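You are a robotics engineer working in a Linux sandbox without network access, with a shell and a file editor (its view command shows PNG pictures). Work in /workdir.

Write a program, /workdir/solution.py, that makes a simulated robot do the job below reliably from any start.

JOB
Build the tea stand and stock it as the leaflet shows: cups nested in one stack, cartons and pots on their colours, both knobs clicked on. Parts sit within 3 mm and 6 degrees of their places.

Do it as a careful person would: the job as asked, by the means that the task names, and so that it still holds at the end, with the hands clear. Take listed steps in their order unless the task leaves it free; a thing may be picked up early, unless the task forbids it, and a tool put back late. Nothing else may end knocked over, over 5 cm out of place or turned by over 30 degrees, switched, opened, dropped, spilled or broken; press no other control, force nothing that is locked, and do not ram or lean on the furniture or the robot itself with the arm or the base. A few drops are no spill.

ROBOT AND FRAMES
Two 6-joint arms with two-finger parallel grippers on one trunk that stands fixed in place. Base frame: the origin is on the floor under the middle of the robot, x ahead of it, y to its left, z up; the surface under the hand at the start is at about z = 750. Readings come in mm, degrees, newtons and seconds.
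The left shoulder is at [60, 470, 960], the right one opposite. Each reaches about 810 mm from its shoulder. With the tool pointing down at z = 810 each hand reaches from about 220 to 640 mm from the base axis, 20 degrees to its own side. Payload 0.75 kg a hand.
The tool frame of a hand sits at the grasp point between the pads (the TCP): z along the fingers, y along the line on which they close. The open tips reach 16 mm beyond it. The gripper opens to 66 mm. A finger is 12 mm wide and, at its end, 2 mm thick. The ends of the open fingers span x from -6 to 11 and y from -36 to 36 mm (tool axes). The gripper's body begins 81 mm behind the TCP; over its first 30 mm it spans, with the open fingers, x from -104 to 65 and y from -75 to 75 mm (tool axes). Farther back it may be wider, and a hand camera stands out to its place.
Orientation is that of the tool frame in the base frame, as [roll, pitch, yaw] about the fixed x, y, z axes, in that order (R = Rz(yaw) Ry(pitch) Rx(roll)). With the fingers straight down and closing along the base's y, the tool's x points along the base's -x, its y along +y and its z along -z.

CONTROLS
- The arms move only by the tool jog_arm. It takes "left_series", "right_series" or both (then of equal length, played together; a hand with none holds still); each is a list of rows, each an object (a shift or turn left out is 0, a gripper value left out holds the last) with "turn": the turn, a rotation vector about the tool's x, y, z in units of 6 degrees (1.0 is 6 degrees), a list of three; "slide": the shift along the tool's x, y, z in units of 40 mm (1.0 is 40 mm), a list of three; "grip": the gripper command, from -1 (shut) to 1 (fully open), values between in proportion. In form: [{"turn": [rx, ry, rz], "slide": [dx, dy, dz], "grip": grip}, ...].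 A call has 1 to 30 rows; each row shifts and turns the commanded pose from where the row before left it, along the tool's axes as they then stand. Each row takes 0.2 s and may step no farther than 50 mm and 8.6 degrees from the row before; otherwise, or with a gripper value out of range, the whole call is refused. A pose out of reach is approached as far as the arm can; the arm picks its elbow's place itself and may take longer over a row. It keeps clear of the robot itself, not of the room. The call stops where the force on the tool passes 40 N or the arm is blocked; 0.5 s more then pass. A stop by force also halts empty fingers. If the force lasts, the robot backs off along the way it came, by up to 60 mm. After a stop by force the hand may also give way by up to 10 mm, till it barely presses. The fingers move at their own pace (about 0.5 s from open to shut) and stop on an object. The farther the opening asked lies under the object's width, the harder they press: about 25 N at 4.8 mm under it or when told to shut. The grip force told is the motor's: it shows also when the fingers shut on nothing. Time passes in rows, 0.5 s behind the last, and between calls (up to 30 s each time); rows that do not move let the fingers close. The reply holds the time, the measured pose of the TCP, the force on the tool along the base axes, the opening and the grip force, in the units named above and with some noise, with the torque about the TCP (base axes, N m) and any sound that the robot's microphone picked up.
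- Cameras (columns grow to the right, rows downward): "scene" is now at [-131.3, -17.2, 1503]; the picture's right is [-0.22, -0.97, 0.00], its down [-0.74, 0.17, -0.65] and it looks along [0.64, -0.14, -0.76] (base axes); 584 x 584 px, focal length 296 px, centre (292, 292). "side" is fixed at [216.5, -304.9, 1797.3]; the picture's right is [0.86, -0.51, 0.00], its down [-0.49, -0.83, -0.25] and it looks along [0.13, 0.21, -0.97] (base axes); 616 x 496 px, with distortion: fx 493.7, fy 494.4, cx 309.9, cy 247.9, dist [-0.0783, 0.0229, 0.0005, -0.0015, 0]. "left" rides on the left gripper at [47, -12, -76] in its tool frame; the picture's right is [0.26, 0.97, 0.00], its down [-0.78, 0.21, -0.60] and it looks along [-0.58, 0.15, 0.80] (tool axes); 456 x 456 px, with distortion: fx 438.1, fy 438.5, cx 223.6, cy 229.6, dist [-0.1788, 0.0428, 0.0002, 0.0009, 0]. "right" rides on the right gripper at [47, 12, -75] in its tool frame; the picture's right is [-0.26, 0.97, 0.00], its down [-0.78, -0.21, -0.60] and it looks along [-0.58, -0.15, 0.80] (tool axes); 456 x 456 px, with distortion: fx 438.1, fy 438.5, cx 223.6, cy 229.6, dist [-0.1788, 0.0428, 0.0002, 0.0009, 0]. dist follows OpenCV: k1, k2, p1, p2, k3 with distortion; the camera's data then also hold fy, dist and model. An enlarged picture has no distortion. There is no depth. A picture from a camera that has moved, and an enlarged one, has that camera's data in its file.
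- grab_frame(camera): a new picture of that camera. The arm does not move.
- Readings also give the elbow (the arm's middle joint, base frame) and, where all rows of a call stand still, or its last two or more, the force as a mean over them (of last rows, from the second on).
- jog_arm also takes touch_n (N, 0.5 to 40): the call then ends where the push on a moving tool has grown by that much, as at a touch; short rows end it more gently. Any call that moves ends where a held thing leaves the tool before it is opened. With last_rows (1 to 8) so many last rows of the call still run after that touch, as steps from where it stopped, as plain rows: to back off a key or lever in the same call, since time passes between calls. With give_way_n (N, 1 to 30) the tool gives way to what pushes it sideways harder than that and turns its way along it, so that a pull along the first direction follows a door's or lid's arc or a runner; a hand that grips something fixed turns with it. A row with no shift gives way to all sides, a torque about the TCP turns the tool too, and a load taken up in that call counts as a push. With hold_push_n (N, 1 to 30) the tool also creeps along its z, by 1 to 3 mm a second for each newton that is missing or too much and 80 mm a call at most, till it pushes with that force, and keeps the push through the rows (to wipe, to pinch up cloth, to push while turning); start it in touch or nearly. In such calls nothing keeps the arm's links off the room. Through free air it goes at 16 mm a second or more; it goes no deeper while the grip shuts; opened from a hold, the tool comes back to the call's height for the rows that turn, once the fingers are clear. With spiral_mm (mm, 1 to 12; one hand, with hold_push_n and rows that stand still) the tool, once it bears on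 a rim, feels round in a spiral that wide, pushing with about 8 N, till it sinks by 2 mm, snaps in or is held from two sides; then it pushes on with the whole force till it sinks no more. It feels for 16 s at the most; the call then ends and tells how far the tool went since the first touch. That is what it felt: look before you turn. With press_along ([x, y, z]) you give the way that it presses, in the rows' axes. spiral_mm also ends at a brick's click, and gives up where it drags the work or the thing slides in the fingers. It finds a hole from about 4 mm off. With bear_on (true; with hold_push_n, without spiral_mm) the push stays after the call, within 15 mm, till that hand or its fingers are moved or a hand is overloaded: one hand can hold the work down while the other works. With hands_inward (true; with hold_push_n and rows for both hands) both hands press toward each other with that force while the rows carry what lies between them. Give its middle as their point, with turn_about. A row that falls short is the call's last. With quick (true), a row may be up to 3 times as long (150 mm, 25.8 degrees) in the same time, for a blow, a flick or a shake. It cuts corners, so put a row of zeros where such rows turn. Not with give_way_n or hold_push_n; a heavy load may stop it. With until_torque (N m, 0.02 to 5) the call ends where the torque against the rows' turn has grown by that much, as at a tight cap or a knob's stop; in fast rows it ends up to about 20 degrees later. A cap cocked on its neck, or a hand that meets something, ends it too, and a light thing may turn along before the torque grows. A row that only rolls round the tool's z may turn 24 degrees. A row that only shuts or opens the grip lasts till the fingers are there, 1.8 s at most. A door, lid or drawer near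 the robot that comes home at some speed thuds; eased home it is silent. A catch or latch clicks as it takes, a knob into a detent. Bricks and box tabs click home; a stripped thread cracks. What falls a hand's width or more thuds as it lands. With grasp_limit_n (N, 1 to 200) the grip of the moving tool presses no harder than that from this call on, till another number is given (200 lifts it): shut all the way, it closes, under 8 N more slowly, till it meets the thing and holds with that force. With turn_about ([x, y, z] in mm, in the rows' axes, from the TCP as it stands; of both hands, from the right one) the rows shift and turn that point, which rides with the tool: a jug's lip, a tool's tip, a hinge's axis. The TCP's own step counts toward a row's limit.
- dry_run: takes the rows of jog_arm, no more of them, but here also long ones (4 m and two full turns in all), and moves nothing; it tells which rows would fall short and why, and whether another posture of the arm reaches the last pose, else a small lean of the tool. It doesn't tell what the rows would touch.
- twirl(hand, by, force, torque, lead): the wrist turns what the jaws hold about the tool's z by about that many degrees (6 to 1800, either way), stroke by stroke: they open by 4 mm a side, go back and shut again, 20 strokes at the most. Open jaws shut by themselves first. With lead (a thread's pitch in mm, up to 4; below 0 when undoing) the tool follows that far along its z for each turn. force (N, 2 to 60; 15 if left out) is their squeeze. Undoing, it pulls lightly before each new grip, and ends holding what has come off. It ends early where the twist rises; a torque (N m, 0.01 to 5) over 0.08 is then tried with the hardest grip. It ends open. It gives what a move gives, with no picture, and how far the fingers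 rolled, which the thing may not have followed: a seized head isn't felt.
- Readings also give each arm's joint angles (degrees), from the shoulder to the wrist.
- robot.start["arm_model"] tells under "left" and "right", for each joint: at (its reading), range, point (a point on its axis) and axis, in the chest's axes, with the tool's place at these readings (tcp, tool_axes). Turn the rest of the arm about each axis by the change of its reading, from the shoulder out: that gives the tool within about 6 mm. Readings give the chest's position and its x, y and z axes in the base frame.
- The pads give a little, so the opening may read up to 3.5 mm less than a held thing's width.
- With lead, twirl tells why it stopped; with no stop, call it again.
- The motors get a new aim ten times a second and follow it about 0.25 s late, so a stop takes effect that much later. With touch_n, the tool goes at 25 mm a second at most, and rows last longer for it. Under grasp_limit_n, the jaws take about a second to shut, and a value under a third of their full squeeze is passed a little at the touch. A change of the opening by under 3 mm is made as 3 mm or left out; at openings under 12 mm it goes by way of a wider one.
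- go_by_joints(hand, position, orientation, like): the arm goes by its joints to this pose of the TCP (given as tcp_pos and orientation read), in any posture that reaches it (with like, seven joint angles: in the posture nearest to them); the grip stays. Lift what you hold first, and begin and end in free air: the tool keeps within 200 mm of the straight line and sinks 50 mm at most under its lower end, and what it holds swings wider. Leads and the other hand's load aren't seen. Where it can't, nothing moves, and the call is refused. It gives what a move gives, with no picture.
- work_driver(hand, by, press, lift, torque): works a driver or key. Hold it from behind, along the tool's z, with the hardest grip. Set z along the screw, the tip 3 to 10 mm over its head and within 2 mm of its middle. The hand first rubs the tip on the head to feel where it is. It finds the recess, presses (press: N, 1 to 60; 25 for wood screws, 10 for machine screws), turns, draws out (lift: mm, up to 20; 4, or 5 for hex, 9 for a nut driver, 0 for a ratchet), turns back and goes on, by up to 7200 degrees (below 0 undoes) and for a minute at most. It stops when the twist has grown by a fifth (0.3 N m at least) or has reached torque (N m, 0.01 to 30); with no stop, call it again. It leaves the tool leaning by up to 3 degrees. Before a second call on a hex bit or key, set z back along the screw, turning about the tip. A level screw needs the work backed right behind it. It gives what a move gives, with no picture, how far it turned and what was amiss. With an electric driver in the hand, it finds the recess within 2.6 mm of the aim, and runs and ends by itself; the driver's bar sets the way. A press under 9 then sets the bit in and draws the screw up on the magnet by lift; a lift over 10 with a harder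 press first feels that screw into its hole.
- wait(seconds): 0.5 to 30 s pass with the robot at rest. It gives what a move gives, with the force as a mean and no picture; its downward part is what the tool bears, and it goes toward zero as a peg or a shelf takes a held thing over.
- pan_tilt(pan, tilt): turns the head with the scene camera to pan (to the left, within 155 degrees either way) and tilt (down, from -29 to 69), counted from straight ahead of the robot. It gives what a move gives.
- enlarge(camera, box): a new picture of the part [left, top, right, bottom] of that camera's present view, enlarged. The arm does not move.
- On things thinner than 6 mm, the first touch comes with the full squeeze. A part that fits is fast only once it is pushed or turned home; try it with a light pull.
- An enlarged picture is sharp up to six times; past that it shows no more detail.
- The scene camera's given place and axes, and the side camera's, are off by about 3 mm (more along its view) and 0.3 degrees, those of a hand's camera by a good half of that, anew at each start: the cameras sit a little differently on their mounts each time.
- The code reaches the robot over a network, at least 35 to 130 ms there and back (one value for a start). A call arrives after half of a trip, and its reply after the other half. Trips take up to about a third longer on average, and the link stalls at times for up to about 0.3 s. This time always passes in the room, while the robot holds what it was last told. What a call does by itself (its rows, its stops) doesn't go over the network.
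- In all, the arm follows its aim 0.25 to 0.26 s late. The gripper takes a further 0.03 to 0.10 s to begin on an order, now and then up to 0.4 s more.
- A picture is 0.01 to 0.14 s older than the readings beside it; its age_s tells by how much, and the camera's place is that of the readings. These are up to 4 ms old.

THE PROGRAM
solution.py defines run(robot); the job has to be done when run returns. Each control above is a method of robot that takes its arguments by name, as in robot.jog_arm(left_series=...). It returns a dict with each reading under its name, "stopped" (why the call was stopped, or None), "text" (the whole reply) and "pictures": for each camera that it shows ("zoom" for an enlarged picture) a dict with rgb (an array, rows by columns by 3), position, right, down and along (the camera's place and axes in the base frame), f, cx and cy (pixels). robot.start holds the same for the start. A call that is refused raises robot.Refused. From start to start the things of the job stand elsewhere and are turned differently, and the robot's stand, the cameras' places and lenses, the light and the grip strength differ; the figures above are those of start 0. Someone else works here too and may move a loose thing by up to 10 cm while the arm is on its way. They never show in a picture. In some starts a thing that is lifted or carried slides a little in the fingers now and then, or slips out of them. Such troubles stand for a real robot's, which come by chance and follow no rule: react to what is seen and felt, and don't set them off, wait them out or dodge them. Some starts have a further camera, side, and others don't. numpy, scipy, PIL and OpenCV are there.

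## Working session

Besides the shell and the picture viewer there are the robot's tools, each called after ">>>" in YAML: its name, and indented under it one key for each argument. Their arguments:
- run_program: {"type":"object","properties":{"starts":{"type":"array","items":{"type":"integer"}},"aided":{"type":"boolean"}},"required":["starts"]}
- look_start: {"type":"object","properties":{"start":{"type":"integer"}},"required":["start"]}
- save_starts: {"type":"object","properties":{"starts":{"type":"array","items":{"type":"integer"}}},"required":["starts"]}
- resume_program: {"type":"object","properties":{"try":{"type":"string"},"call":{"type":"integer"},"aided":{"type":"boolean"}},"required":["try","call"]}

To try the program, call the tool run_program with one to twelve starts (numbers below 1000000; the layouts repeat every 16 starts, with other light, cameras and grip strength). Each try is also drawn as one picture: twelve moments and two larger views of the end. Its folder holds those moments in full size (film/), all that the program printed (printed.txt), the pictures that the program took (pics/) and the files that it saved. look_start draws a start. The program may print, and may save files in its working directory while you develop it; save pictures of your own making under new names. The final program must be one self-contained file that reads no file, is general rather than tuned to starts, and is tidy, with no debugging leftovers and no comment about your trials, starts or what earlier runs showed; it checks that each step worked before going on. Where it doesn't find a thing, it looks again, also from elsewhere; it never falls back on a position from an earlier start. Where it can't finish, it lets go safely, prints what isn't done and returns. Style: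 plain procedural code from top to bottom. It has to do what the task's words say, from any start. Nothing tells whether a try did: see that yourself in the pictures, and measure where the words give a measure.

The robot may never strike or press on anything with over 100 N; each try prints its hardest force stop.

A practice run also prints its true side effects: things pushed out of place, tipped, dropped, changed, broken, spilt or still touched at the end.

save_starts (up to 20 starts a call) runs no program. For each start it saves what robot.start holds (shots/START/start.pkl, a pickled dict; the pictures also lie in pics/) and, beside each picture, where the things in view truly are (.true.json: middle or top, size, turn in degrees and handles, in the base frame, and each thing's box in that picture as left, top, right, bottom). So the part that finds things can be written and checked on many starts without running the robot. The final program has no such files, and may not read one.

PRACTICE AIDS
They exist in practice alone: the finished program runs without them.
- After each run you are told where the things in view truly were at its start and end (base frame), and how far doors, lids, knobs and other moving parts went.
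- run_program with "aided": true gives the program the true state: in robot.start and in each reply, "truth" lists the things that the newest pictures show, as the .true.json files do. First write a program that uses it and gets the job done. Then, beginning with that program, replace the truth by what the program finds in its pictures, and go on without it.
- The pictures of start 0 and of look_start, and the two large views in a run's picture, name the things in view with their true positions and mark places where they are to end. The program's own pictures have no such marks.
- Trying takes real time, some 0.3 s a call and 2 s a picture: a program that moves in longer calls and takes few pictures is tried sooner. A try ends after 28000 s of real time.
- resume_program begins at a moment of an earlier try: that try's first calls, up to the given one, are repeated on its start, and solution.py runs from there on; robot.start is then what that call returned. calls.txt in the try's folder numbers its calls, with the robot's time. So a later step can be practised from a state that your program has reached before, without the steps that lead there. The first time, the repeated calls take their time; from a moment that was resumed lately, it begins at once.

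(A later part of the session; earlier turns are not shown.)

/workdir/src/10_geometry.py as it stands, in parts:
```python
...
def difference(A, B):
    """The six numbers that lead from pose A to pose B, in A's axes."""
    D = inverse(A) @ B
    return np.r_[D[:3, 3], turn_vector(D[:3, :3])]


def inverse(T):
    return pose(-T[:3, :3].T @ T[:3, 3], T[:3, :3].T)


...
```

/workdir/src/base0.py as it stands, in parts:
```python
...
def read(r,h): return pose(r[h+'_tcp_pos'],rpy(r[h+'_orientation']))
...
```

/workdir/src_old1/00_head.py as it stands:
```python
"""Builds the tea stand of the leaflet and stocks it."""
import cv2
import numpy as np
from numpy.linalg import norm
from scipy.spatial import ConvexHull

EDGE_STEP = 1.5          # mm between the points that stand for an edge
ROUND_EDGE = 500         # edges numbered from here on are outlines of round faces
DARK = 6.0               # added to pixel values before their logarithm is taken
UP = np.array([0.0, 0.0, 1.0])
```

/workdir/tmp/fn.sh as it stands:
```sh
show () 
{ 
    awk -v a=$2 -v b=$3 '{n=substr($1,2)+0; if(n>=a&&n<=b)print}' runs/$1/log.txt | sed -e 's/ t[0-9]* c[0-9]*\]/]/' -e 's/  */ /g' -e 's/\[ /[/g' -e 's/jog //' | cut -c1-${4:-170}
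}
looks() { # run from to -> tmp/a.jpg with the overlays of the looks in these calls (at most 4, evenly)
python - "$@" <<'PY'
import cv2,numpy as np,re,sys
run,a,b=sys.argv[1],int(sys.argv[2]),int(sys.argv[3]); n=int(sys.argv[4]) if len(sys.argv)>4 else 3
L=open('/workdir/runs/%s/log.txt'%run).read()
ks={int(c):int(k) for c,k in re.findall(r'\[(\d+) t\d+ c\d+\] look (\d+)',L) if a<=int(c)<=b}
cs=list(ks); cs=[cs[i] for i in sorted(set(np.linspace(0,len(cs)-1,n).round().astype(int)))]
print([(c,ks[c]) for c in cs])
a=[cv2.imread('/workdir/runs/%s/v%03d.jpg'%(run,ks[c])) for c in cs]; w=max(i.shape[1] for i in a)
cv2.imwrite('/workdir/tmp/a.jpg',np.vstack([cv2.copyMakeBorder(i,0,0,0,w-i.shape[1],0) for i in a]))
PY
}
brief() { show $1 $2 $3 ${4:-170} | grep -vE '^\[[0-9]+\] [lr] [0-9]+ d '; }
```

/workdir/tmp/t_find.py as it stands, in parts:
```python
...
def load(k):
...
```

View /workdir/tmp/a.jpg

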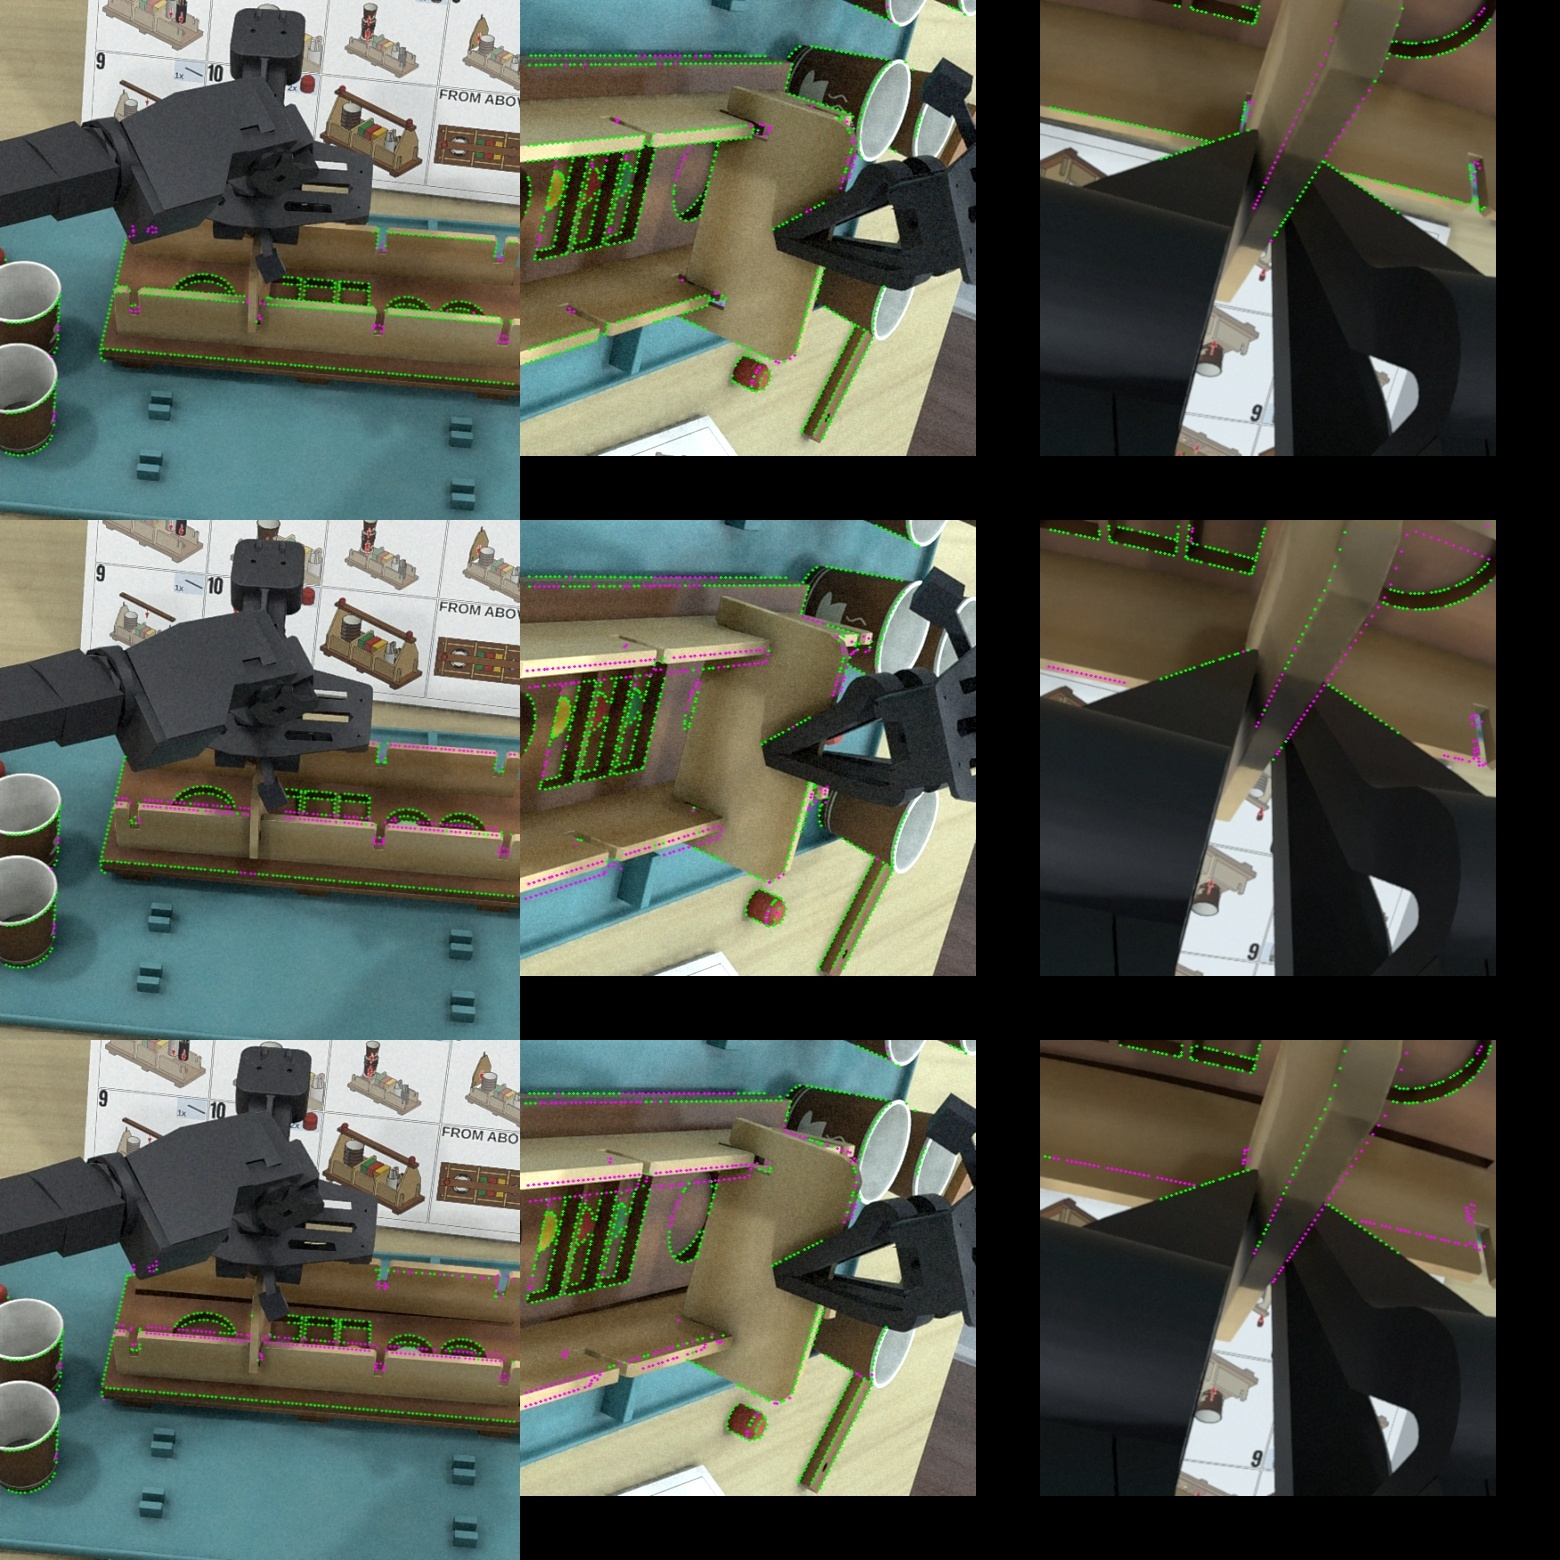

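```bash
cd /workdir; . tmp/fn.sh; show 036_start24 367 470 190 | head -120; looks 036_start24 395 470 3
```

```text
[367] look 50 s0.93 r0.92 l0.90 corr 0.5 
[367] CARRY True
[367] SITS first divider True [-0.3 -0.14 -0.12 -0.1 0.13 -0.01]
[367] FILL 2 divider True
[368] CHECKPOINT 03
[368] PLAN divider second divider right cost 4.7 at [-32. 0. 57.] w6 along [0.5 -0.01 -0.87]
[370] l 1 d [-1.4 2.1 -12.5] mv [-0.6 0.4 0.1] off [-0.6 0.4 -2.9] w 66.0 F [-3 2 0] 
[372] l 33 d [-130.4 354. 147.8] mv [-118.6 349. 153. ] off [3.5 0.2 -4.8] w 66.0 F [8 2 1] 
[373] look 51 l0.97 corr 0.1 
[375] r 3 d [-4.1 -0.4 64. ] mv [-3.3 -0.4 57.6] off [-2.4 0.1 -5.6] w 24.4 F [0 0 -5] 
[376] r 26 d [146. 148.7 -128.3] mv [146. 149.1 -109.1] off [-5.1 -2.5 2.1] w 24.4 F [-6 -7 -1] 
[377] r 6 d [3.2 -1.3 -119.8] mv [5.7 5. -116. ] off [-0.4 1.1 6.1] w 24.4 F [2 1 4] 
[380] look 52 s0.92 l0.92 r0.35 corr 1.5 
[381] r 1 d [0.3 -0. -14.2] mv [0.2 1.7 -13.7] off [-0.2 2.4 6.5] w 24.4 F [1 0 4] 
[382] r 1 d [0.1 -1.1 -8. ] mv [-0.6 0.4 -9.1] off [-0.7 3.7 5.4] w 24.4 F [1 0 4] 
[383] r 1 d [0.7 -1.2 -3.8] mv [-0.1 -2. -5. ] off [-1.5 2.7 4.2] w 24.4 F [-1 0 3] 
[384] r 1 d [0.7 0.8 -3. ] mv [0.8 0.4 -3.6] off [-1.3 2.1 3.7] w 24.4 F [-2 -1 4] 
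[387] look 53 s0.92 l0.92 r0.30 corr 0.8 
[388] r 1 d [0.4 0.4 -10.1] mv [0.6 0.7 -8.8] off [-1. 2.2 4.9] w 24.4 F [-2 -2 3] 
[389] r 1 d [-0.1 -0. -6.1] mv [0.5 0.8 -7. ] off [-0.2 2.8 4. ] w 24.4 F [-1 -2 3] 
[390] r 1 d [-0.5 -0.5 -3. ] mv [0.3 0.5 -1.5] off [0.8 3.7 5.5] w 24.4 F [0 0 4] 
[391] r 1 d [-0.8 -0.8 -3. ] mv [-0. -0.1 -2.5] off [1.6 4.3 6. ] w 24.4 F [1 2 4] 
[392] r 1 d [-0.7 -0.6 -2.4] mv [-2.1 -1.8 -3.8] off [0.2 3.1 4.6] w 24.4 F [-3 -3 2] 
[393] r 1 d [1.3 1.1 -0. ] mv [1.4 1. 0.6] off [0.3 2.8 5.2] w 24.4 F [1 -1 2] 
[395] r 1 d [2.8 3.6 50.1] mv [-1.4 1.2 34.5] off [-3.8 -3.1 -10.8] w 4.8 F [1 0 -6] 
[396] r 1 d [0.1 1.1 5.4] mv [-0.4 0.7 5.5] off [-4.4 -3.4 -10.7] w 4.8 F [0 -2 -6] 
[399] look 54 s0.94 l0.97 r0.00 corr 0.3 slip [1.8 -0. -1.2 -0.2 -0.1 0.1] 0.87[0, 84, 0] at 
[399] PICK second divider True 4.8
[400] r 3 d [-6.1 -2.6 52.2] mv [-5. -3.1 51.6] off [-4.5 -2.7 -11.2] w 4.8 F [0 0 -5] [44.36 -206.73 63. -0.94 1.66 -1.18]
[401] r 15 d [-50.8 201.6 30.3] mv [-48.8 202.7 43. ] off [-3.7 -1.9 -0.2] w 4.8 F [-7 -13 -2] [-3.82 -2.98 106.9 -0.47 0.19 0.13]
[402] r 2 d [0.5 0. -29.9] mv [1.3 3.6 -25.6] off [-2.6 1.4 4.1] w 4.8 F [1 0 3] [-2.29 1.4 81.43 0.16 -0.08 0.25]
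[405] look 55 s0.93 l0.82 r0.75 corr 2.3 slip [0.2 0.3 0.2 0.1 -0. -0. ] 0.32[2, 38, 7] at [-4.79 1.57 81.55 0.21 0.18 0.12] POOR [('second divider', (0.32), 145)]
[405] look 56 s0.94 l0.92 r0.77 corr 2.0 SLIDE [2.9 -0.2 0.5 -0.1 -0.5 0.1] 0.76[4, 89, 9] at [-5.3 2.91 78.68 0.36 -0.42 1.04] 
[406] r 1 d [5.8 -1.9 -0. ] mv [5. -3.3 -4.9] off [-3.6 0. -0.7] w 4.8 F [-9 -13 -2] [-0.98 -1.28 73.38 0.07 0.18 0.04]
[407] r 1 d [0.1 -0.2 -11.2] mv [1.3 2.1 -5.1] off [-2.4 2.3 5.4] w 4.8 F [1 0 3] [0.31 0.99 68.28 0.06 0.18 0.25]
[408] r 1 d [-0.3 -0.8 -5. ] mv [0.3 -0.3 -6.1] off [-1.8 2.7 4.3] w 4.8 F [1 0 3] [0.73 0.28 62.24 -0.1 0.09 -0.1 ]
[409] r 1 d [-0.5 -0.1 -2.9] mv [-0.5 -0.3 -2.9] off [-1.8 2.5 4.3] w 4.8 F [-2 -2 2] [0.01 -0.07 59.2 -0.17 0.3 -0.04]
[410] r 1 d [0.1 0.1 -2.2] mv [-0.5 -0.5 -2.7] off [-2.4 1.9 3.8] w 4.8 F [-4 -4 0] [-0.59 -0.89 56.42 -0.43 0.41 -0.07]
[410] lower 57.0 True [-0.59 -0.89 56.42 -0.43 0.41 -0.07]
[413] look 57 s0.91 l0.90 r0.70 corr 0.5 slip [0.4 -0.3 -0.2 -0.2 0.1 -0.1] 0.69[1, 100, 3] at [-0.85 -1.5 56.39 -0.67 0.56 -0.28] 
[414] r 1 d [0.5 0.8 -2.7] mv [0.7 1.4 -1.2] off [-2.2 2.6 5.4] w 4.8 F [2 2 3] [-0.04 0.51 55.25 -0.32 0.44 0.02]
[415] r 1 d [-0.1 -0.6 -2.1] mv [0.1 -0.7 -2.4] off [-2. 2.5 5.1] w 4.8 F [1 1 3] [0.08 -0.29 52.84 -0.31 0.43 -0.26]
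[416] r 1 d [-0.1 0.3 -1.5] mv [-0.1 -0.3 -2.4] off [-2.1 1.9 4.2] w 4.8 F [-1 -3 3] [0.01 -0.95 50.44 -0.56 0.45 -0.39]
[417] r 1 d [0. 0.6 0. ] mv [-0.5 0.4 -2.9] off [-2.6 1.7 1.3] w 4.8 F [3 6 2] [-0.63 -0.09 47.45 -0.39 0.54 0.03]
[417] lower 50.5 True [-0.63 -0.09 47.45 -0.39 0.54 0.03]
[418] r 1 d [0.2 -0.3 -2.9] mv [0. 0.1 -0.1] off [-2.8 2. 4.1] w 4.8 F [-4 -4 1] [-0.62 0.02 47.35 -0.39 0.54 0.03]
[419] r 1 d [0.4 -0. -1.6] mv [0.5 -0.3 -2. ] off [-2.6 1.8 3.7] w 4.8 F [-4 -7 1] [-0.11 -0.46 45.34 -0.56 0.55 0.04]
[419] lower 45.5 True [-0.11 -0.46 45.34 -0.56 0.55 0.04]
[420] r 1 d [0. -0. -5.8] mv [0.4 0.3 -5.8] off [-2.2 2.1 3.6] w 4.8 F [-4 -6 2] [0.18 -0.33 39.46 -0.82 0.66 0.22]
[421] r 1 d [-0. -0.1 -3.1] mv [0.4 1.5 -2.1] off [-1.8 3.6 4.7] w 4.8 F [-1 -2 3] [0.79 1.48 37.49 -0.56 0.45 0.29]
[422] r 1 d [-0.4 -0.8 -2.9] mv [-0.2 -0.8 -3.2] off [-1.6 3.6 4.4] w 4.8 F [2 3 3] [0.58 0.6 34.27 -0.64 0.46 0.26]
[423] r 1 d [-0.1 -0.1 -1.7] mv [0.1 0.1 -1.1] off [-1.3 3.8 5. ] w 4.8 F [1 2 3] [0.68 0.8 33.17 -0.55 0.46 0.22]
[424] r 1 d [-0.3 -0.3 -1.2] mv [-0.1 -0.7 -2.1] off [-1.2 3.4 4.2] w 4.8 F [2 5 2] [0.57 0.11 31.05 -0.64 0.47 0.39]
[424] lower 32.5 True [0.57 0.11 31.05 -0.64 0.47 0.39]
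[427] look 58 s0.93 l0.85 r0.56 corr 1.0 slip [0.8 -0.2 -0.3 -0.1 -0.1 -0.1] 0.63[1, 85, 4] at [0.65 -0.27 30.7 -0.78 0.5 0.16] 
[428] r 1 d [-0.1 0. -2.1] mv [-0.1 -0.1 -1.5] off [-1.1 3.2 4.7] w 4.8 F [0 2 3] [0.57 -0.39 29.19 -0.77 0.5 0.07]
[429] r 1 d [-0.1 0.1 -1.5] mv [-0. -0.4 -1.6] off [-1. 2.8 4.6] w 4.8 F [2 3 2] [0.67 -0.66 27.65 -0.68 0.4 0.04]
[430] r 1 d [-0.2 0.2 -1.4] mv [-0.1 -0.1 -0.4] off [-0.9 2.4 5.7] w 4.8 F [0 -1 3] [0.58 -0.75 27.24 -0.68 0.4 0.04]
[431] r 1 d [-0.2 0.2 -1.3] mv [0.3 0.4 -0.9] off [-0.4 2.6 6. ] w 4.8 F [0 0 3] [0.9 -0.25 26.35 -0.58 0.4 -0.01]
[431] lower 26.0 True [0.9 -0.25 26.35 -0.58 0.4 -0.01]
[432] r 1 d [-0.3 0. -2.3] mv [0.2 0.2 -2.3] off [0.1 2.8 6.1] w 4.8 F [1 1 4] [1.1 0.07 24.04 -0.49 0.39 -0.04]
[433] r 1 d [-0.4 -0.1 -1.4] mv [-0.2 -0.2 -0.6] off [0.3 2.6 6.9] w 4.8 F [-1 -1 3] [0.91 -0.2 23.44 -0.58 0.4 0.01]
[434] r 1 d [-0.3 0.1 -1.4] mv [0. -0.3 -1.2] off [0.5 2.3 7.1] w 4.8 F [2 3 4] [0.91 -0.56 22.23 -0.66 0.4 0.07]
[435] r 1 d [-0.3 0.2 -1.2] mv [0.2 0.3 -0.3] off [1.1 2.4 8. ] w 4.8 F [1 3 5] [1.16 -0.02 21.94 -0.29 0.38 -0.33]
[436] r 1 d [-0.5 -0.1 -1.2] mv [-0.5 -0.1 -0.9] off [1. 2.3 8.3] w 4.8 F [-4 -7 5] [0.56 -0.19 20.97 -0.37 0.48 -0.27]
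[436] lower 21.0 True [0.56 -0.19 20.97 -0.37 0.48 -0.27]
[437] r 1 d [-0. -0.2 -9.9] mv [1.7 1. -0.1] off [2.7 3.5 18.1] w 4.8 F [-2 -2 13] [2.73 1.19 21.13 -0.04 0.06 -0.26]
[437] lower -1.0 False [2.73 1.19 21.13 -0.04 0.06 -0.26]
[437] ENTER (0, 0) [2.73 1.19 21.13 -0.04 0.06 -0.26]
[438] r 1 d [0.2 0.5 14.6] mv [-1.4 -0.8 0.4] off [0.9 2.2 4. ] w 4.8 F [-7 -12 1] [0.58 -0.2 21.15 -0.53 0.67 -0.28]
[441] look 59 s0.93 l0.87 r0.74 corr 1.1 slip [1.4 0. 0.4 0.1 -0.4 0.1] 0.68[1, 77, 5] at [1.13 -0.83 21.56 -0.46 -0.13 -0.16] 
[442] r 1 d [4.8 3.7 24.6] mv [0.5 0.4 6.2] off [-3.6 -1. -14.4] w 4.8 F [6 9 -3] [0.79 -0.46 27.33 -0.52 0.55 -0.07]
[443] r 1 d [2.4 0.6 4.8] mv [0.7 1.6 5.6] off [-5.4 0.1 -13.6] w 4.8 F [-2 -1 -4] [1.44 1.35 32.89 -0.54 0.63 0.39]
[446] look 60 s0.93 l0.90 r0.67 corr 0.6 slip [-0.2 -0.2 0.1 -0. 0. -0.2] 0.69[1, 92, 7] at [1.46 1.93 33.58 -0.53 0.6 0.28] 
[447] r 1 d [-2.3 -3.4 -14.8] mv [0.3 1.2 -0.2] off [-2.8 4.6 0.9] w 4.8 F [2 5 2] [1.87 3.61 33.43 -0.27 0.49 0.53]
[448] r 1 d [-1.4 -2.6 -4.9] mv [-1.1 -2.4 -4.8] off [-2.6 4.8 1. ] w 4.8 F [3 5 1] [0.38 0.69 28.39 -0.69 0.83 0.53]
[449] r 1 d [-0.1 -0.2 -3.1] mv [0.4 -0.8 -0.2] off [-2.1 4.2 4. ] w 4.8 F [1 1 3] [0.94 -0.32 28.25 -0.78 0.74 0.29]
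[450] r 1 d [-0.4 0.2 -1.4] mv [-0.3 -1.2 -3. ] off [-2. 2.8 2.4] w 4.8 F [2 4 3] [0.63 -1.55 25.22 -0.86 0.76 0.37]
[451] r 1 d [-0.2 0.8 0.1] mv [0.2 -0.2 -0.1] off [-1.7 1.8 2.2] w 4.8 F [-7 -11 1] [0.55 -1.87 24.99 -0.85 0.95 0.16]
[452] r 1 d [-0.2 0.9 0.1] mv [0.3 0.4 -2.4] off [-1.2 1.4 -0.2] w 4.8 F [4 7 2] [0.82 -0.9 22.56 -0.49 0.95 0.37]
[453] r 1 d [-0.3 0.2 0.1] mv [0.1 0.1 -0. ] off [-0.7 1.3 -0.3] w 4.8 F [5 8 2] [0.93 -0.79 22.56 -0.49 0.95 0.37]
[454] r 1 d [-0.4 0.3 0.1] mv [0. 0. -0.] off [-0.4 1. -0.4] w 4.8 F [3 5 1] [0.94 -0.79 22.56 -0.49 0.95 0.37]
[455] r 1 d [-0.4 0.3 0.1] mv [-0.4 -0.1 -0.2] off [-0.5 0.6 -0.7] w 4.8 F [-1 -4 1] [0.16 -0.94 22.17 -0.37 1.24 0.11]
[455] lower 26.0 True [0.16 -0.94 22.17 -0.37 1.24 0.11]
[456] r 1 d [-0.6 -0.6 -5. ] mv [0.1 0.2 -0.1] off [0.2 1.4 4.2] w 4.8 F [3 6 2] [0.16 -0.61 22. -0.28 1.34 0.16]
[457] r 1 d [-0. 0.1 -1.3] mv [0. 0.3 -0.9] off [0.3 1.7 4.6] w 4.8 F [4 7 3] [0.15 -0.11 21.09 -0.19 1.34 0.31]
[457] lower 21.0 True [0.15 -0.11 21.09 -0.19 1.34 0.31]
[458] r 1 d [0. -0.2 -9.9] mv [0.9 0.6 0. ] off [1.2 2.3 14.5] w 4.8 F [0 0 10] [1.59 1.01 21.33 0.24 0.93 0.37]
[458] lower -1.0 False [1.59 1.01 21.33 0.24 0.93 0.37]
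[458] ENTER (0, 0) [1.59 1.01 21.33 0.24 0.93 0.37]
[459] r 1 d [0.1 0.3 11. ] mv [-1.2 -0.7 0.5] off [-0.2 1.3 4. ] w 4.8 F [-7 -12 1] [-0.21 -0.64 21.52 -0.25 1.44 -0.14]
[462] look 61 s0.93 l0.84 r0.75 corr 0.9 slip [1.8 -0.1 0.6 0.1 -1.2 -0.4] 0.64[1, 78, 4] at [1.04 -1.6 21.73 -0.25 0.35 -0.63] 
[463] r 1 d [4.5 3.8 24.2] mv [1.7 2.7 9. ] off [-3.3 0.3 -11.2] w 4.8 F [-3 -4 -5] [2.49 1.44 30.57 -0.07 0.61 -0.52]
[466] look 62 s0.92 l0.87 r0.57 corr 0.1 slip [-0.5 -0. 0. 0. 0.1 -0.1] 0.62[1, 84, 5] at [1.77 1.67 30.75 -0.03 0.65 -0.54] 
[467] r 1 d [-2.5 -3. -13.4] mv [-1.3 -0.7 -4. ] off [-2.1 2.6 -1.8] w 4.8 F [3 6 0] [0.35 0.91 26.66 -0.2 0.77 -0.29]
[468] r 1 d [-0.6 -1.1 -6.4] mv [-0.2 -0.9 -1.2] off [-1.7 2.8 3.4] w 4.8 F [-6 -9 0] [0.06 -0.08 25.38 -0.39 0.88 -0.07]
[468] lower 26.0 True [0.06 -0.08 25.38 -0.39 0.88 -0.07]
[469] r 1 d [0. 0.2 -2. ] mv [0. 0. -0.1] off [-1.7 2.6 5.3] w 4.8 F [-4 -6 2] [0.07 -0.08 25.28 -0.39 0.88 -0.07]
[470] r 1 d [-0. 0.2 -1.9] mv [0.3 -0.3 -1.6] off [-1.4 2.2 5.6] w 4.8 F [-2 -3 3] [0.37 -0.35 23.67 -0.39 0.89 -0.06]
[(399, 54), (441, 59), (466, 62)]
```

View /workdir/tmp/a.jpg

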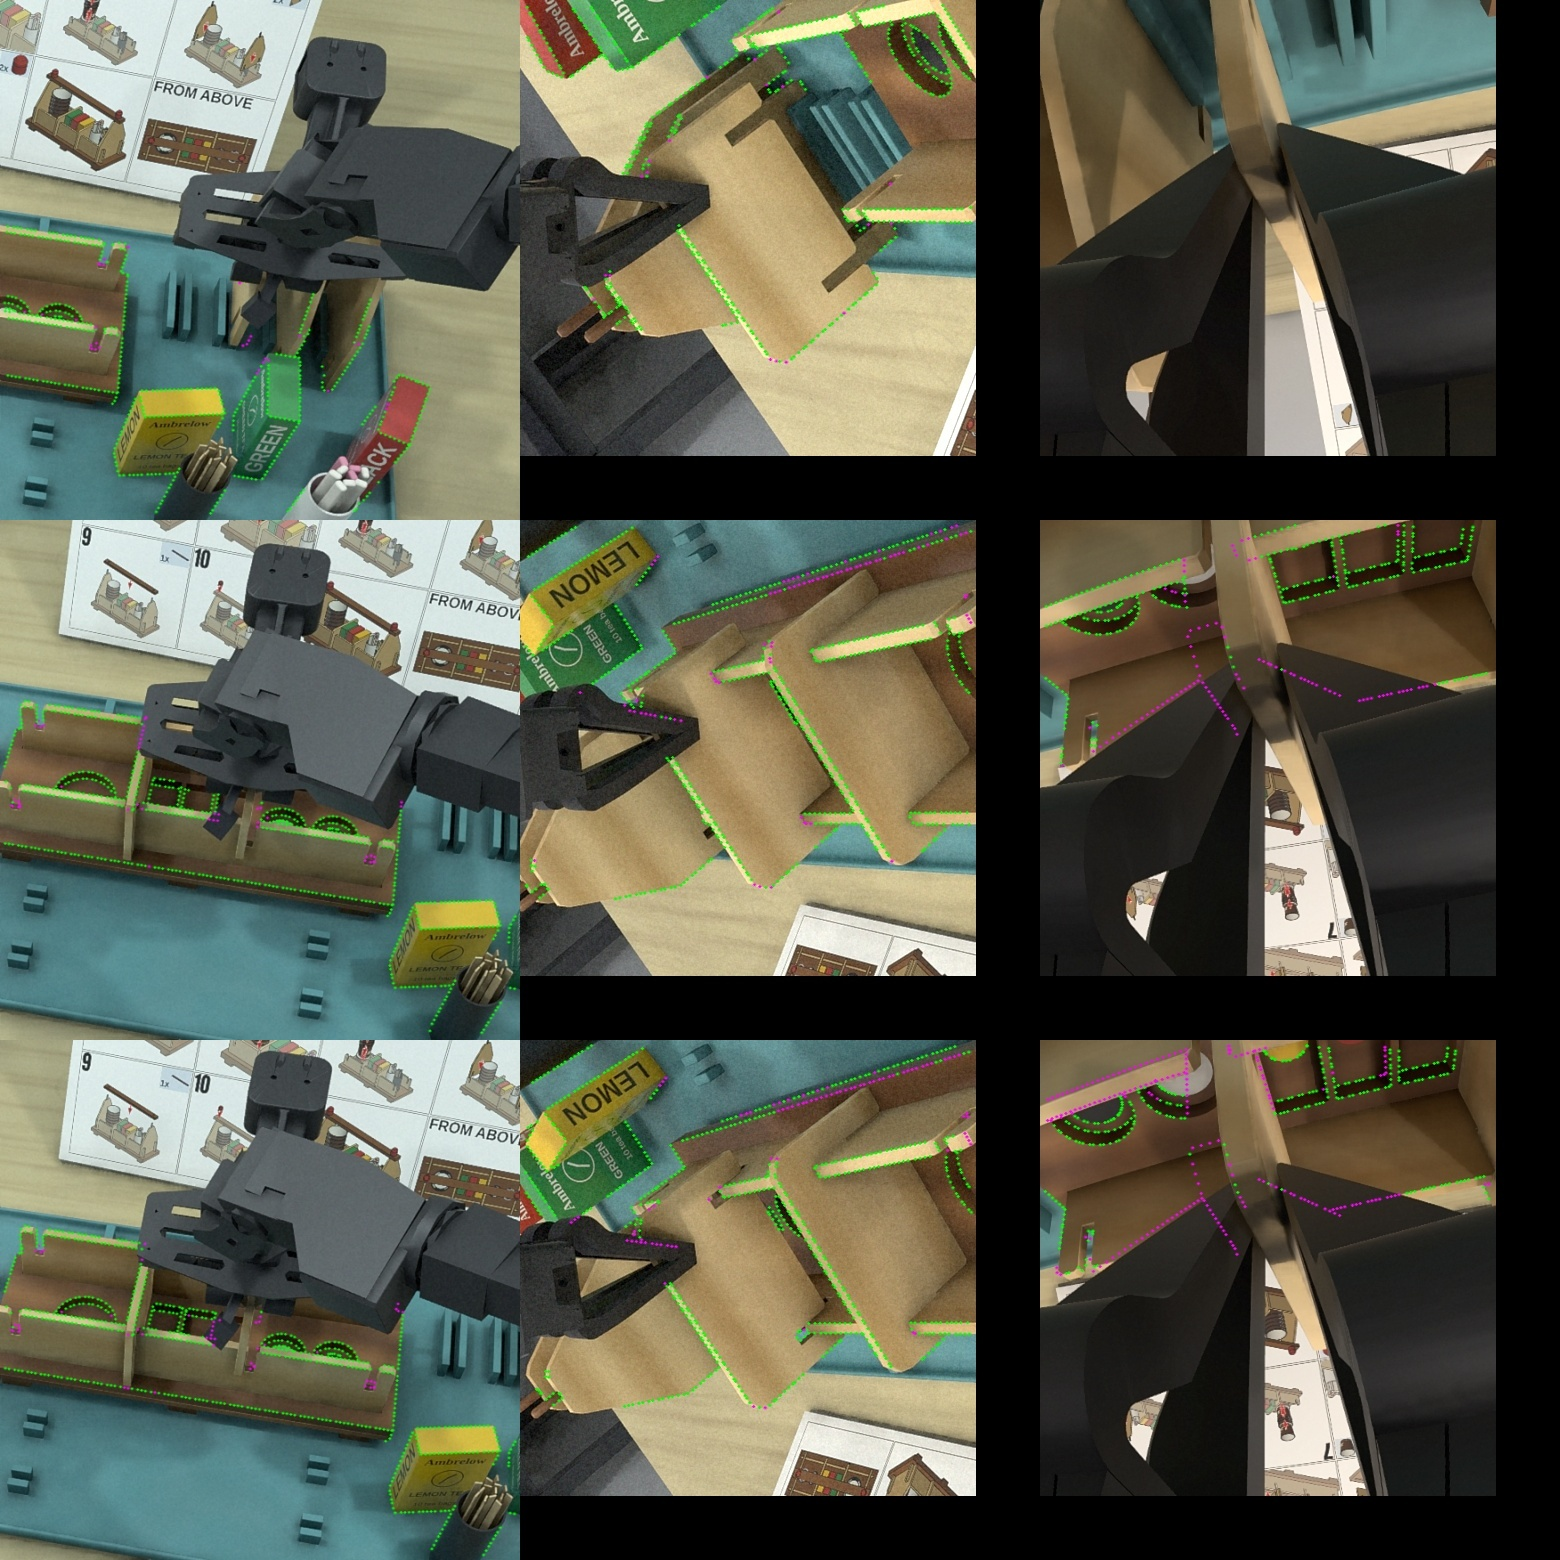

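```bash
cd /workdir; cat > tmp/mount.py <<'EOF'
import sys,pickle,glob,numpy as np
exec(open('/workdir/src/00_head.py').read()+open('/workdir/src/10_geometry.py').read())
np.set_printoptions(precision=1,suppress=True,linewidth=200)
def st(f):
    return pickle.load(open(f,'rb'))
for run in sys.argv[2:]:
    print(run); last={}
    fs=sorted(glob.glob('/workdir/runs/%s/s[0-9]*.pkl'%run)); prev=None
    for f in fs[:int(sys.argv[1])] if int(sys.argv[1]) else fs[-1:]:
        S,F,A,T,calls,cams=st(f)
        for h,a in A.items():
            d=difference(np.eye(4),inverse(a['mount'])@a['camera']['T']); d[:3]=a['mount'][:3,:3]@d[:3]
            if h not in last or norm(d-last[h])>0.6:
                s=a['camera']['slot']; print('  ',f[-8:-4],calls,prev,h,d,'sd',np.sqrt(np.diag(S['covariance'])[s]).round(2),'op',a['opening'],'flange',a['flange']['total']); last[h]=d
        prev=cams
EOF
python tmp/mount.py 60 036_start24; python tmp/mount.py 20 036_start17; python tmp/mount.py 0 036_start{18,19,20,23,25,26,28,31}
```

```text
036_start24
   s001 6 None left [0. 0. 0. 0. 0. 0.] sd [1.8 1.8 1.8 0.2 0.2 0.2] op 66.0 flange [0. 0. 0. 0. 0. 0.]
   s001 6 None right [0. 0. 0. 0. 0. 0.] sd [1.8 1.8 1.8 0.2 0.2 0.2] op 66.0 flange [0. 0. 0. 0. 0. 0.]
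   s003 11 ['right'] right [0.8 4.6 3.  0.1 0.1 0. ] sd [0.6 0.4 1.6 0.2 0.2 0.2] op 66.0 flange [ 0.4  0.3  0.1 -2.4 -0.7 -2.3]
   s004 14 ['left'] left [ 2.3 -0.5 -2.2 -0.  -0.1 -0.1] sd [0.3 0.3 0.1 0.2 0.2 0.1] op 66.0 flange [ 0.8 -0.2  0.1 -4.4 -0.1  2.6]
   s009 28 ['right'] right [ 1.   5.3  2.8 -0.1 -0.2 -0.1] sd [0.3 0.3 0.4 0.1 0.2 0.2] op 66.0 flange [ 0.6  0.3  0.4 -2.6 -0.8 -1.8]
   s040 283 ['scene', 'left', 'right'] right [ 0.6  5.4  3.   0.  -0.4 -0.2] sd [0.2 0.1 0.2 0.1 0.1 0.1] op 15.9 flange [ 0.6  0.5  0.8 -2.4 -1.3 -1.9]
036_start17
   s001 6 None left [0. 0. 0. 0. 0. 0.] sd [1.8 1.8 1.8 0.2 0.2 0.2] op 66.1 flange [0. 0. 0. 0. 0. 0.]
   s001 6 None right [0. 0. 0. 0. 0. 0.] sd [1.8 1.8 1.8 0.2 0.2 0.2] op 66.1 flange [0. 0. 0. 0. 0. 0.]
   s003 11 ['right'] right [ 1.4 -0.5 -5.1 -0.1  0.  -0.1] sd [0.4 0.4 0.2 0.2 0.2 0.2] op 66.1 flange [-0.3 -0.   0.1  2.  -2.2 -4.7]
   s004 14 ['left'] left [ 2.5  0.3 -2.5  0.1  0.  -0.1] sd [0.3 0.2 0.1 0.1 0.1 0.1] op 66.1 flange [-0.5  0.1 -0.1  1.8  0.5  2. ]
036_start18
   s177 1617 None left [-2.3 -0.6 -0.2  0.2  0.   0. ] sd [0. 0. 0. 0. 0. 0.] op 66.0 flange [-0.4  0.1  0.1  1.5 -2.8 -1.4]
   s177 1617 None right [ 1.  -1.1 -3.4  0.1 -0.2 -0.1] sd [0. 0. 0. 0. 0. 0.] op 65.8 flange [-1.3 -0.2 -0.3  4.7 -0.3 -0.7]
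036_start19
   s253 1953 None left [-0.5 -0.5 -3.9 -0.   0.  -0.1] sd [0. 0. 0. 0. 0. 0.] op 18.7 flange [-0.1  0.3 -0.1  1.  -0.  -0.4]
   s253 1953 None right [-1.9  0.  -2.1 -0.   0.   0.1] sd [0. 0. 0. 0. 0. 0.] op 65.8 flange [ 0.8  0.  -0.1 -2.5 -0.   0.6]
036_start20
   s079 656 None left [ 1.  -0.4 -1.   0.1 -0.1  0.1] sd [0.1 0.  0.  0.  0.  0. ] op 4.8 flange [ 0.8  0.   0.3 -2.4  1.4 -2.4]
   s079 656 None right [-2.7 -0.3 -0.3 -0.1 -0.  -0.1] sd [0.1 0.1 0.  0.  0.  0. ] op 65.5 flange [-0.  -0.2  0.1  0.   0.1  0.1]
036_start23
   s215 1854 None left [ 3.6  1.2 -3.3 -0.1  0.  -0.1] sd [0. 0. 0. 0. 0. 0.] op 65.8 flange [ 0.8  0.1 -0.5 -3.   1.7 -0.3]
   s215 1854 None right [ 1.6 -1.1 -0.7  0.1  0.1 -0. ] sd [0. 0. 0. 0. 0. 0.] op 17.7 flange [ 0.6 -0.   0.2 -2.6 -1.9  0.9]
036_start25
   s164 1384 None left [ 1.6 -0.1 -2.7  0.  -0.1  0.1] sd [0. 0. 0. 0. 0. 0.] op 66.0 flange [-0.6 -0.1  0.5  3.5  2.7 -0.7]
   s164 1384 None right [-2.2 -0.9 -2.7  0.  -0.3  0.1] sd [0. 0. 0. 0. 0. 0.] op 66.0 flange [ 0.6 -0.1 -0.1 -1.4  1.2  0.9]
036_start26
   s195 1509 None left [-2.2 -1.2  3.  -0.1  0.1 -0.2] sd [0. 0. 0. 0. 0. 0.] op 65.7 flange [-0.2  0.1  0.2  0.1  0.9 -1.8]
   s195 1509 None right [ 0.6  0.1 -2.4 -0.1 -0.3  0.2] sd [0. 0. 0. 0. 0. 0.] op 65.7 flange [-0.   0.   0.3 -0.3  1.4 -3.2]
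036_start28
   s214 1866 None left [ 1.7  1.4 -3.7  0.   0.2 -0.2] sd [0. 0. 0. 0. 0. 0.] op 66.0 flange [ 0.1  0.1 -0.2 -0.  -0.  -4.5]
   s214 1866 None right [ 2.9  3.2 -4.  -0.1 -0.2 -0.2] sd [0. 0. 0. 0. 0. 0.] op 65.8 flange [ 0.1  0.2  0.3 -0.6 -2.2 -1.5]
036_start31
   s230 2011 None left [-0.1  2.4  3.2  0.1 -0.1  0. ] sd [0. 0. 0. 0. 0. 0.] op 65.8 flange [ 0.5 -0.2 -0.  -2.5 -0.1 -2.9]
   s230 2011 None right [-3.9 -3.6  2.8  0.2  0.  -0. ] sd [0. 0. 0. 0. 0. 0.] op 18.6 flange [ 0.5  0.5 -0.6 -2.2  0.2 -2.5]
```

```bash
cd /workdir; . tmp/fn.sh; brief 036_start25 846 1130 200; looks 036_start25 900 995 3
```

```text
[846] look 97 s0.91 l0.91 r0.87 corr 0.9 
[846] CARRY True
[846] SITS black pot True [-0.5 0.01 -0.07 -0.01 -0.27 -0. ]
[846] FILL 8 black True
[847] CHECKPOINT 09
[847] PLAN cup cup 5 left cost 0.5 at [0. 0. 55.] w58 along [0.25 -0.07 -0.97]
[852] look 98 r0.92 corr 0.3 
[857] look 99 s0.93 r0.91 l0.92 corr 1.1 
[866] look 100 s0.94 r0.92 l0.98 corr 0.3 
[877] look 101 s0.95 r0.88 l0.97 corr 0.2 SLIDE [5.9 1.2 -0.1 1.3 -5. 0.4] 0.91[43, 95, 125] at 
[877] PICK cup 5 True 48.6
[883] look 102 s0.87 r0.89 l0.80 corr 0.5 slip [-0.5 0. 0.1 0. 0.4 -0. ] 0.78[27, 48, 108] at [3.02 0. 39.43 0.43 -0. -0.02] 
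[889] lower 17.0 True [-0.19 0.55 17.06 -0.59 0.01 -0.13]
[892] look 103 s0.88 r0.90 l0.77 corr 0.7 slip [-0.2 0. 0.1 0. 0.1 0. ] 0.74[20, 33, 97] at [-0.96 1.03 17.24 -0.6 0.19 -0.12] 
[902] lower 10.5 True [0.01 0.02 6.81 -1.01 -0.24 0.17]
[905] lower 5.5 True [0.31 0.15 5.69 -1.02 -0.45 0.24]
[909] lower -1.0 True [1.43 0.52 -1.58 -0.85 -0.65 0.12]
[909] ENTER (0, 0) [1.43 0.52 -1.58 -0.85 -0.65 0.12]
[913] look 104 s0.90 r0.89 l0.82 corr 0.3 slip [0.4 0. 1.4 -0.2 -0.1 0.1] 0.88[19, 3, 135] at [0.27 0.72 -0.15 -0.95 -0.42 0.1 ] 
[913] SEAT True
[913] release [0.27 0.72 -0.15 -0.95 -0.42 0.1 ]
[919] look 105 s0.89 r0.88 l0.91 corr 0.5 
[919] CARRY True
[919] SITS cup 5 True [-0.49 0.21 0.08 -1.24 0.13 -0. ]
[919] FILL 9 cup True
[920] CHECKPOINT 10
[920] PLAN cup cup 4 left cost 1.9 at [0. 0. 55.] w58 along [-0. -0.01 -1. ]
[927] look 106 s0.97 r0.96 l0.92 corr 0.4 
[938] look 107 s0.97 r0.90 l0.96 corr 0.3 
[947] look 108 s0.96 r0.86 l0.86 corr 0.8 SLIDE [2.3 1.4 -0.8 1.2 -2. 0.1] 0.85[57, 82, 87] at 
[947] PICK cup 4 True 53.6
[953] look 109 s0.89 r0.85 l0.92 corr 1.3 slip [-0.2 -0.2 0.6 -0.2 -0.1 0. ] 0.70[32, 47, 70] at [-3.88 1.71 79.35 -0.23 0.34 0.37] 
[958] lower 52.2 True [-0.6 -0.38 51.36 -0.23 0.2 -0.23]
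[964] lower 5.9 True [-0.92 1.05 6.13 0.08 0.41 -0.44]
[964] ENTER (0, 0) [-0.92 1.05 6.13 0.08 0.41 -0.44]
[967] look 110 s0.89 r0.87 l0.84 corr 0.4 slip [2.3 -0.3 0.1 -0.2 -2. 0. ] 0.48[16, 37, 19] at [1.46 0.69 6.69 -0.13 -1.61 -0.42] POOR [('cup 4', (0.48), 150)]
[967] look 111 s0.89 r0.86 l0.94 corr 0.4 slip [-0.2 -0.2 0. -0.3 0.4 0. ] 0.88[20, 31, 82] at [5.47 0.6 4.55 -0.51 -5.68 -0.3 ] 
[972] look 112 s0.86 r0.83 l0.92 corr 0.2 slip [-0.1 0.3 0.2 0.3 -0. 0.1] 0.69[24, 35, 88] at [6.06 -0.8 76.92 -0.86 -5.49 0.34] POOR [('cup 5', (0.32), 81)]
[979] lower 52.2 True [0.01 -0.23 50.3 0.12 0.04 0.02]
[985] lower 3.8 True [0.51 -0.56 3. 0.02 -0.1 -0.11]
[985] ENTER (0, 0) [0.51 -0.56 3. 0.02 -0.1 -0.11]
[988] look 113 s0.90 r0.87 l0.93 corr 0.5 slip [1.2 -0.1 1.3 -0.3 -1.4 0.2] 0.87[13, 33, 92] at [1.35 -1.05 4.16 -0.26 -1.5 0.08] 
[988] SEAT True
[988] release [1.32 -0.96 4.16 -0.26 -1.5 0.08]
[994] look 114 s0.88 r0.87 l0.93 corr 0.2 
[994] CARRY True
[994] SITS cup 4 True [0.76 -0.08 1.78 0.01 -0.86 0. ]
[994] FILL 10 cup True
[995] CHECKPOINT 11
[995] PLAN cup cup 1 left cost 1.9 at [0. 0. 55.] w58 along [-0. -0. -1.]
[1002] look 115 s0.92 r0.98 l0.90 corr 0.7 
[1011] look 116 s0.94 r0.92 l0.94 corr 0.5 
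[1021] look 117 s0.91 r0.81 l0.89 corr 1.4 SLIDE [4.2 0.9 0.1 0.6 -3.6 -0.1] 0.86[56, 74, 95] at 
[1021] PICK cup 1 True 54.6
[1027] look 118 s0.87 r0.86 l0.96 corr 1.5 slip [0.3 -0.2 0.5 -0.2 -0.3 -0. ] 0.94[36, 59, 97] at [-4.45 0.8 72.84 -0.68 0.61 0.26] POOR [('cup 4', (0.46), 76)]
[1035] lower 54.2 True [0.66 0.25 52.58 0.47 -0.13 -0.1 ]
[1041] lower 8.7 True [0.1 1.26 8.66 0.58 0.1 -0.11]
[1041] ENTER (0, 0) [0.1 1.26 8.66 0.58 0.1 -0.11]
[1045] look 119 s0.89 r0.87 l0.94 corr 0.5 slip [-0.7 -0.1 -0.3 -0. 0.7 0. ] 0.94[6, 41, 90] at [-0.98 0.77 8.75 0.37 0.86 -0.16] 
[1045] SEAT True
[1045] release [-0.92 0.85 8.75 0.37 0.86 -0.16]
[1051] look 120 s0.85 r0.85 l0.85 corr 0.1 POOR [('cup 1', (0.3), 169)]
[1051] look 121 s0.87 r0.88 l0.94 corr 0.1 
[1051] CARRY True
[1051] SITS cup 1 False [-0.62 0.08 5.92 0.28 1.16 0.06]
[1051] PLAN cup cup 1 left cost 3.0 at [0. 0. 55.] w58 along [0.01 0.02 -1. ]
[1058] look 122 s0.88 r0.89 l0.95 corr 0.2 
[1066] look 123 s0.88 r0.89 l0.94 corr 0.2 
[1077] look 124 s0.82 r0.79 l0.82 corr 0.8 slip [-0.2 0.7 -0.2 0.9 -0.7 0. ] 0.67[27, 53, 61] at POOR [('cup 4', (0.26), 103), ('cup 5', (0.19), 68)]
[1077] PICK cup 1 True 59.6
[1083] look 125 s0.83 r0.78 l0.75 corr 1.1 slip [-0.4 0.2 0.1 0.2 0.4 -0. ] 0.65[29, 27, 69] at [-1.46 -1.61 74.91 0.24 1.13 -0.47] POOR [('cup 4', (0.12), 83), ('cup 5', (0.14), 58)]
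[1088] lower 54.4 True [-0.51 0.19 52.49 0.14 0.19 0.17]
[1095] lower 9.0 False [2.61 0.22 11.34 0.08 -0.85 0.38]
[1095] ENTER (0, 0) [2.61 0.22 11.34 0.08 -0.85 0.38]
[1099] look 126 s0.82 r0.78 l0.72 corr 0.7 slip [1. -0. 0.4 -0. -0.9 -0. ] 0.36[5, 1, 32] at [-0. -0.5 11.43 -0.13 -0.89 0.24] POOR [('cup 1', (0.36), 107), ('cup 4', (0.17), 93), ('cup 5', (0.15), 89
[1099] look 127 s0.83 r0.82 l0.78 corr 0.7 slip [0.6 0.4 -0.4 0.4 -0.3 -0.2] 0.93[13, 27, 81] at [0.35 1.12 6.38 1.2 9.5 -0.26] POOR [('cup 4', (0.16), 88), ('cup 5', (0.14), 86)]
[1104] look 128 s0.81 r0.83 l0.70 corr 0.3 slip [2.2 -0. -0.1 -0.1 -1.4 -0.1] 0.57[27, 40, 54] at [0.74 1.46 77.87 0.97 8.97 -0.52] POOR [('cup 4', (0.12), 98), ('cup 5', (0.05), 56)]
[1114] lower 54.4 True [-0.11 0.06 52.49 -0.24 -0.67 0.02]
[1121] lower 6.1 False [2.04 1.44 8.9 -0.08 -1.3 0.02]
[1121] ENTER (0, 0) [2.04 1.44 8.9 -0.08 -1.3 0.02]
[1125] look 129 s0.81 r0.78 l0.59 corr 0.3 slip [1.9 -0.1 -0.5 -0. -1.5 0.2] 0.25[2, 8, 27] at [-0.43 1.63 8.28 -0.11 -1.91 0.04] POOR [('rail', (0.47), 17), ('cup 1', (0.25), 147), ('cup 4', (0.2), 1
[1125] look 130 s0.83 r0.81 l0.74 corr 0.3 slip [0.6 -0.7 -0. -0.7 -0.5 -0. ] 0.77[14, 28, 74] at [-5.55 -0.87 17.36 -2.9 4.03 -0.41] POOR [('cup 4', (0.2), 102), ('cup 5', (0.4), 110)]
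[1125] SEAT True
[1125] release [-5.58 -0.86 17.36 -2.9 4.03 -0.41]
[(913, 104), (947, 108), (994, 114)]
```

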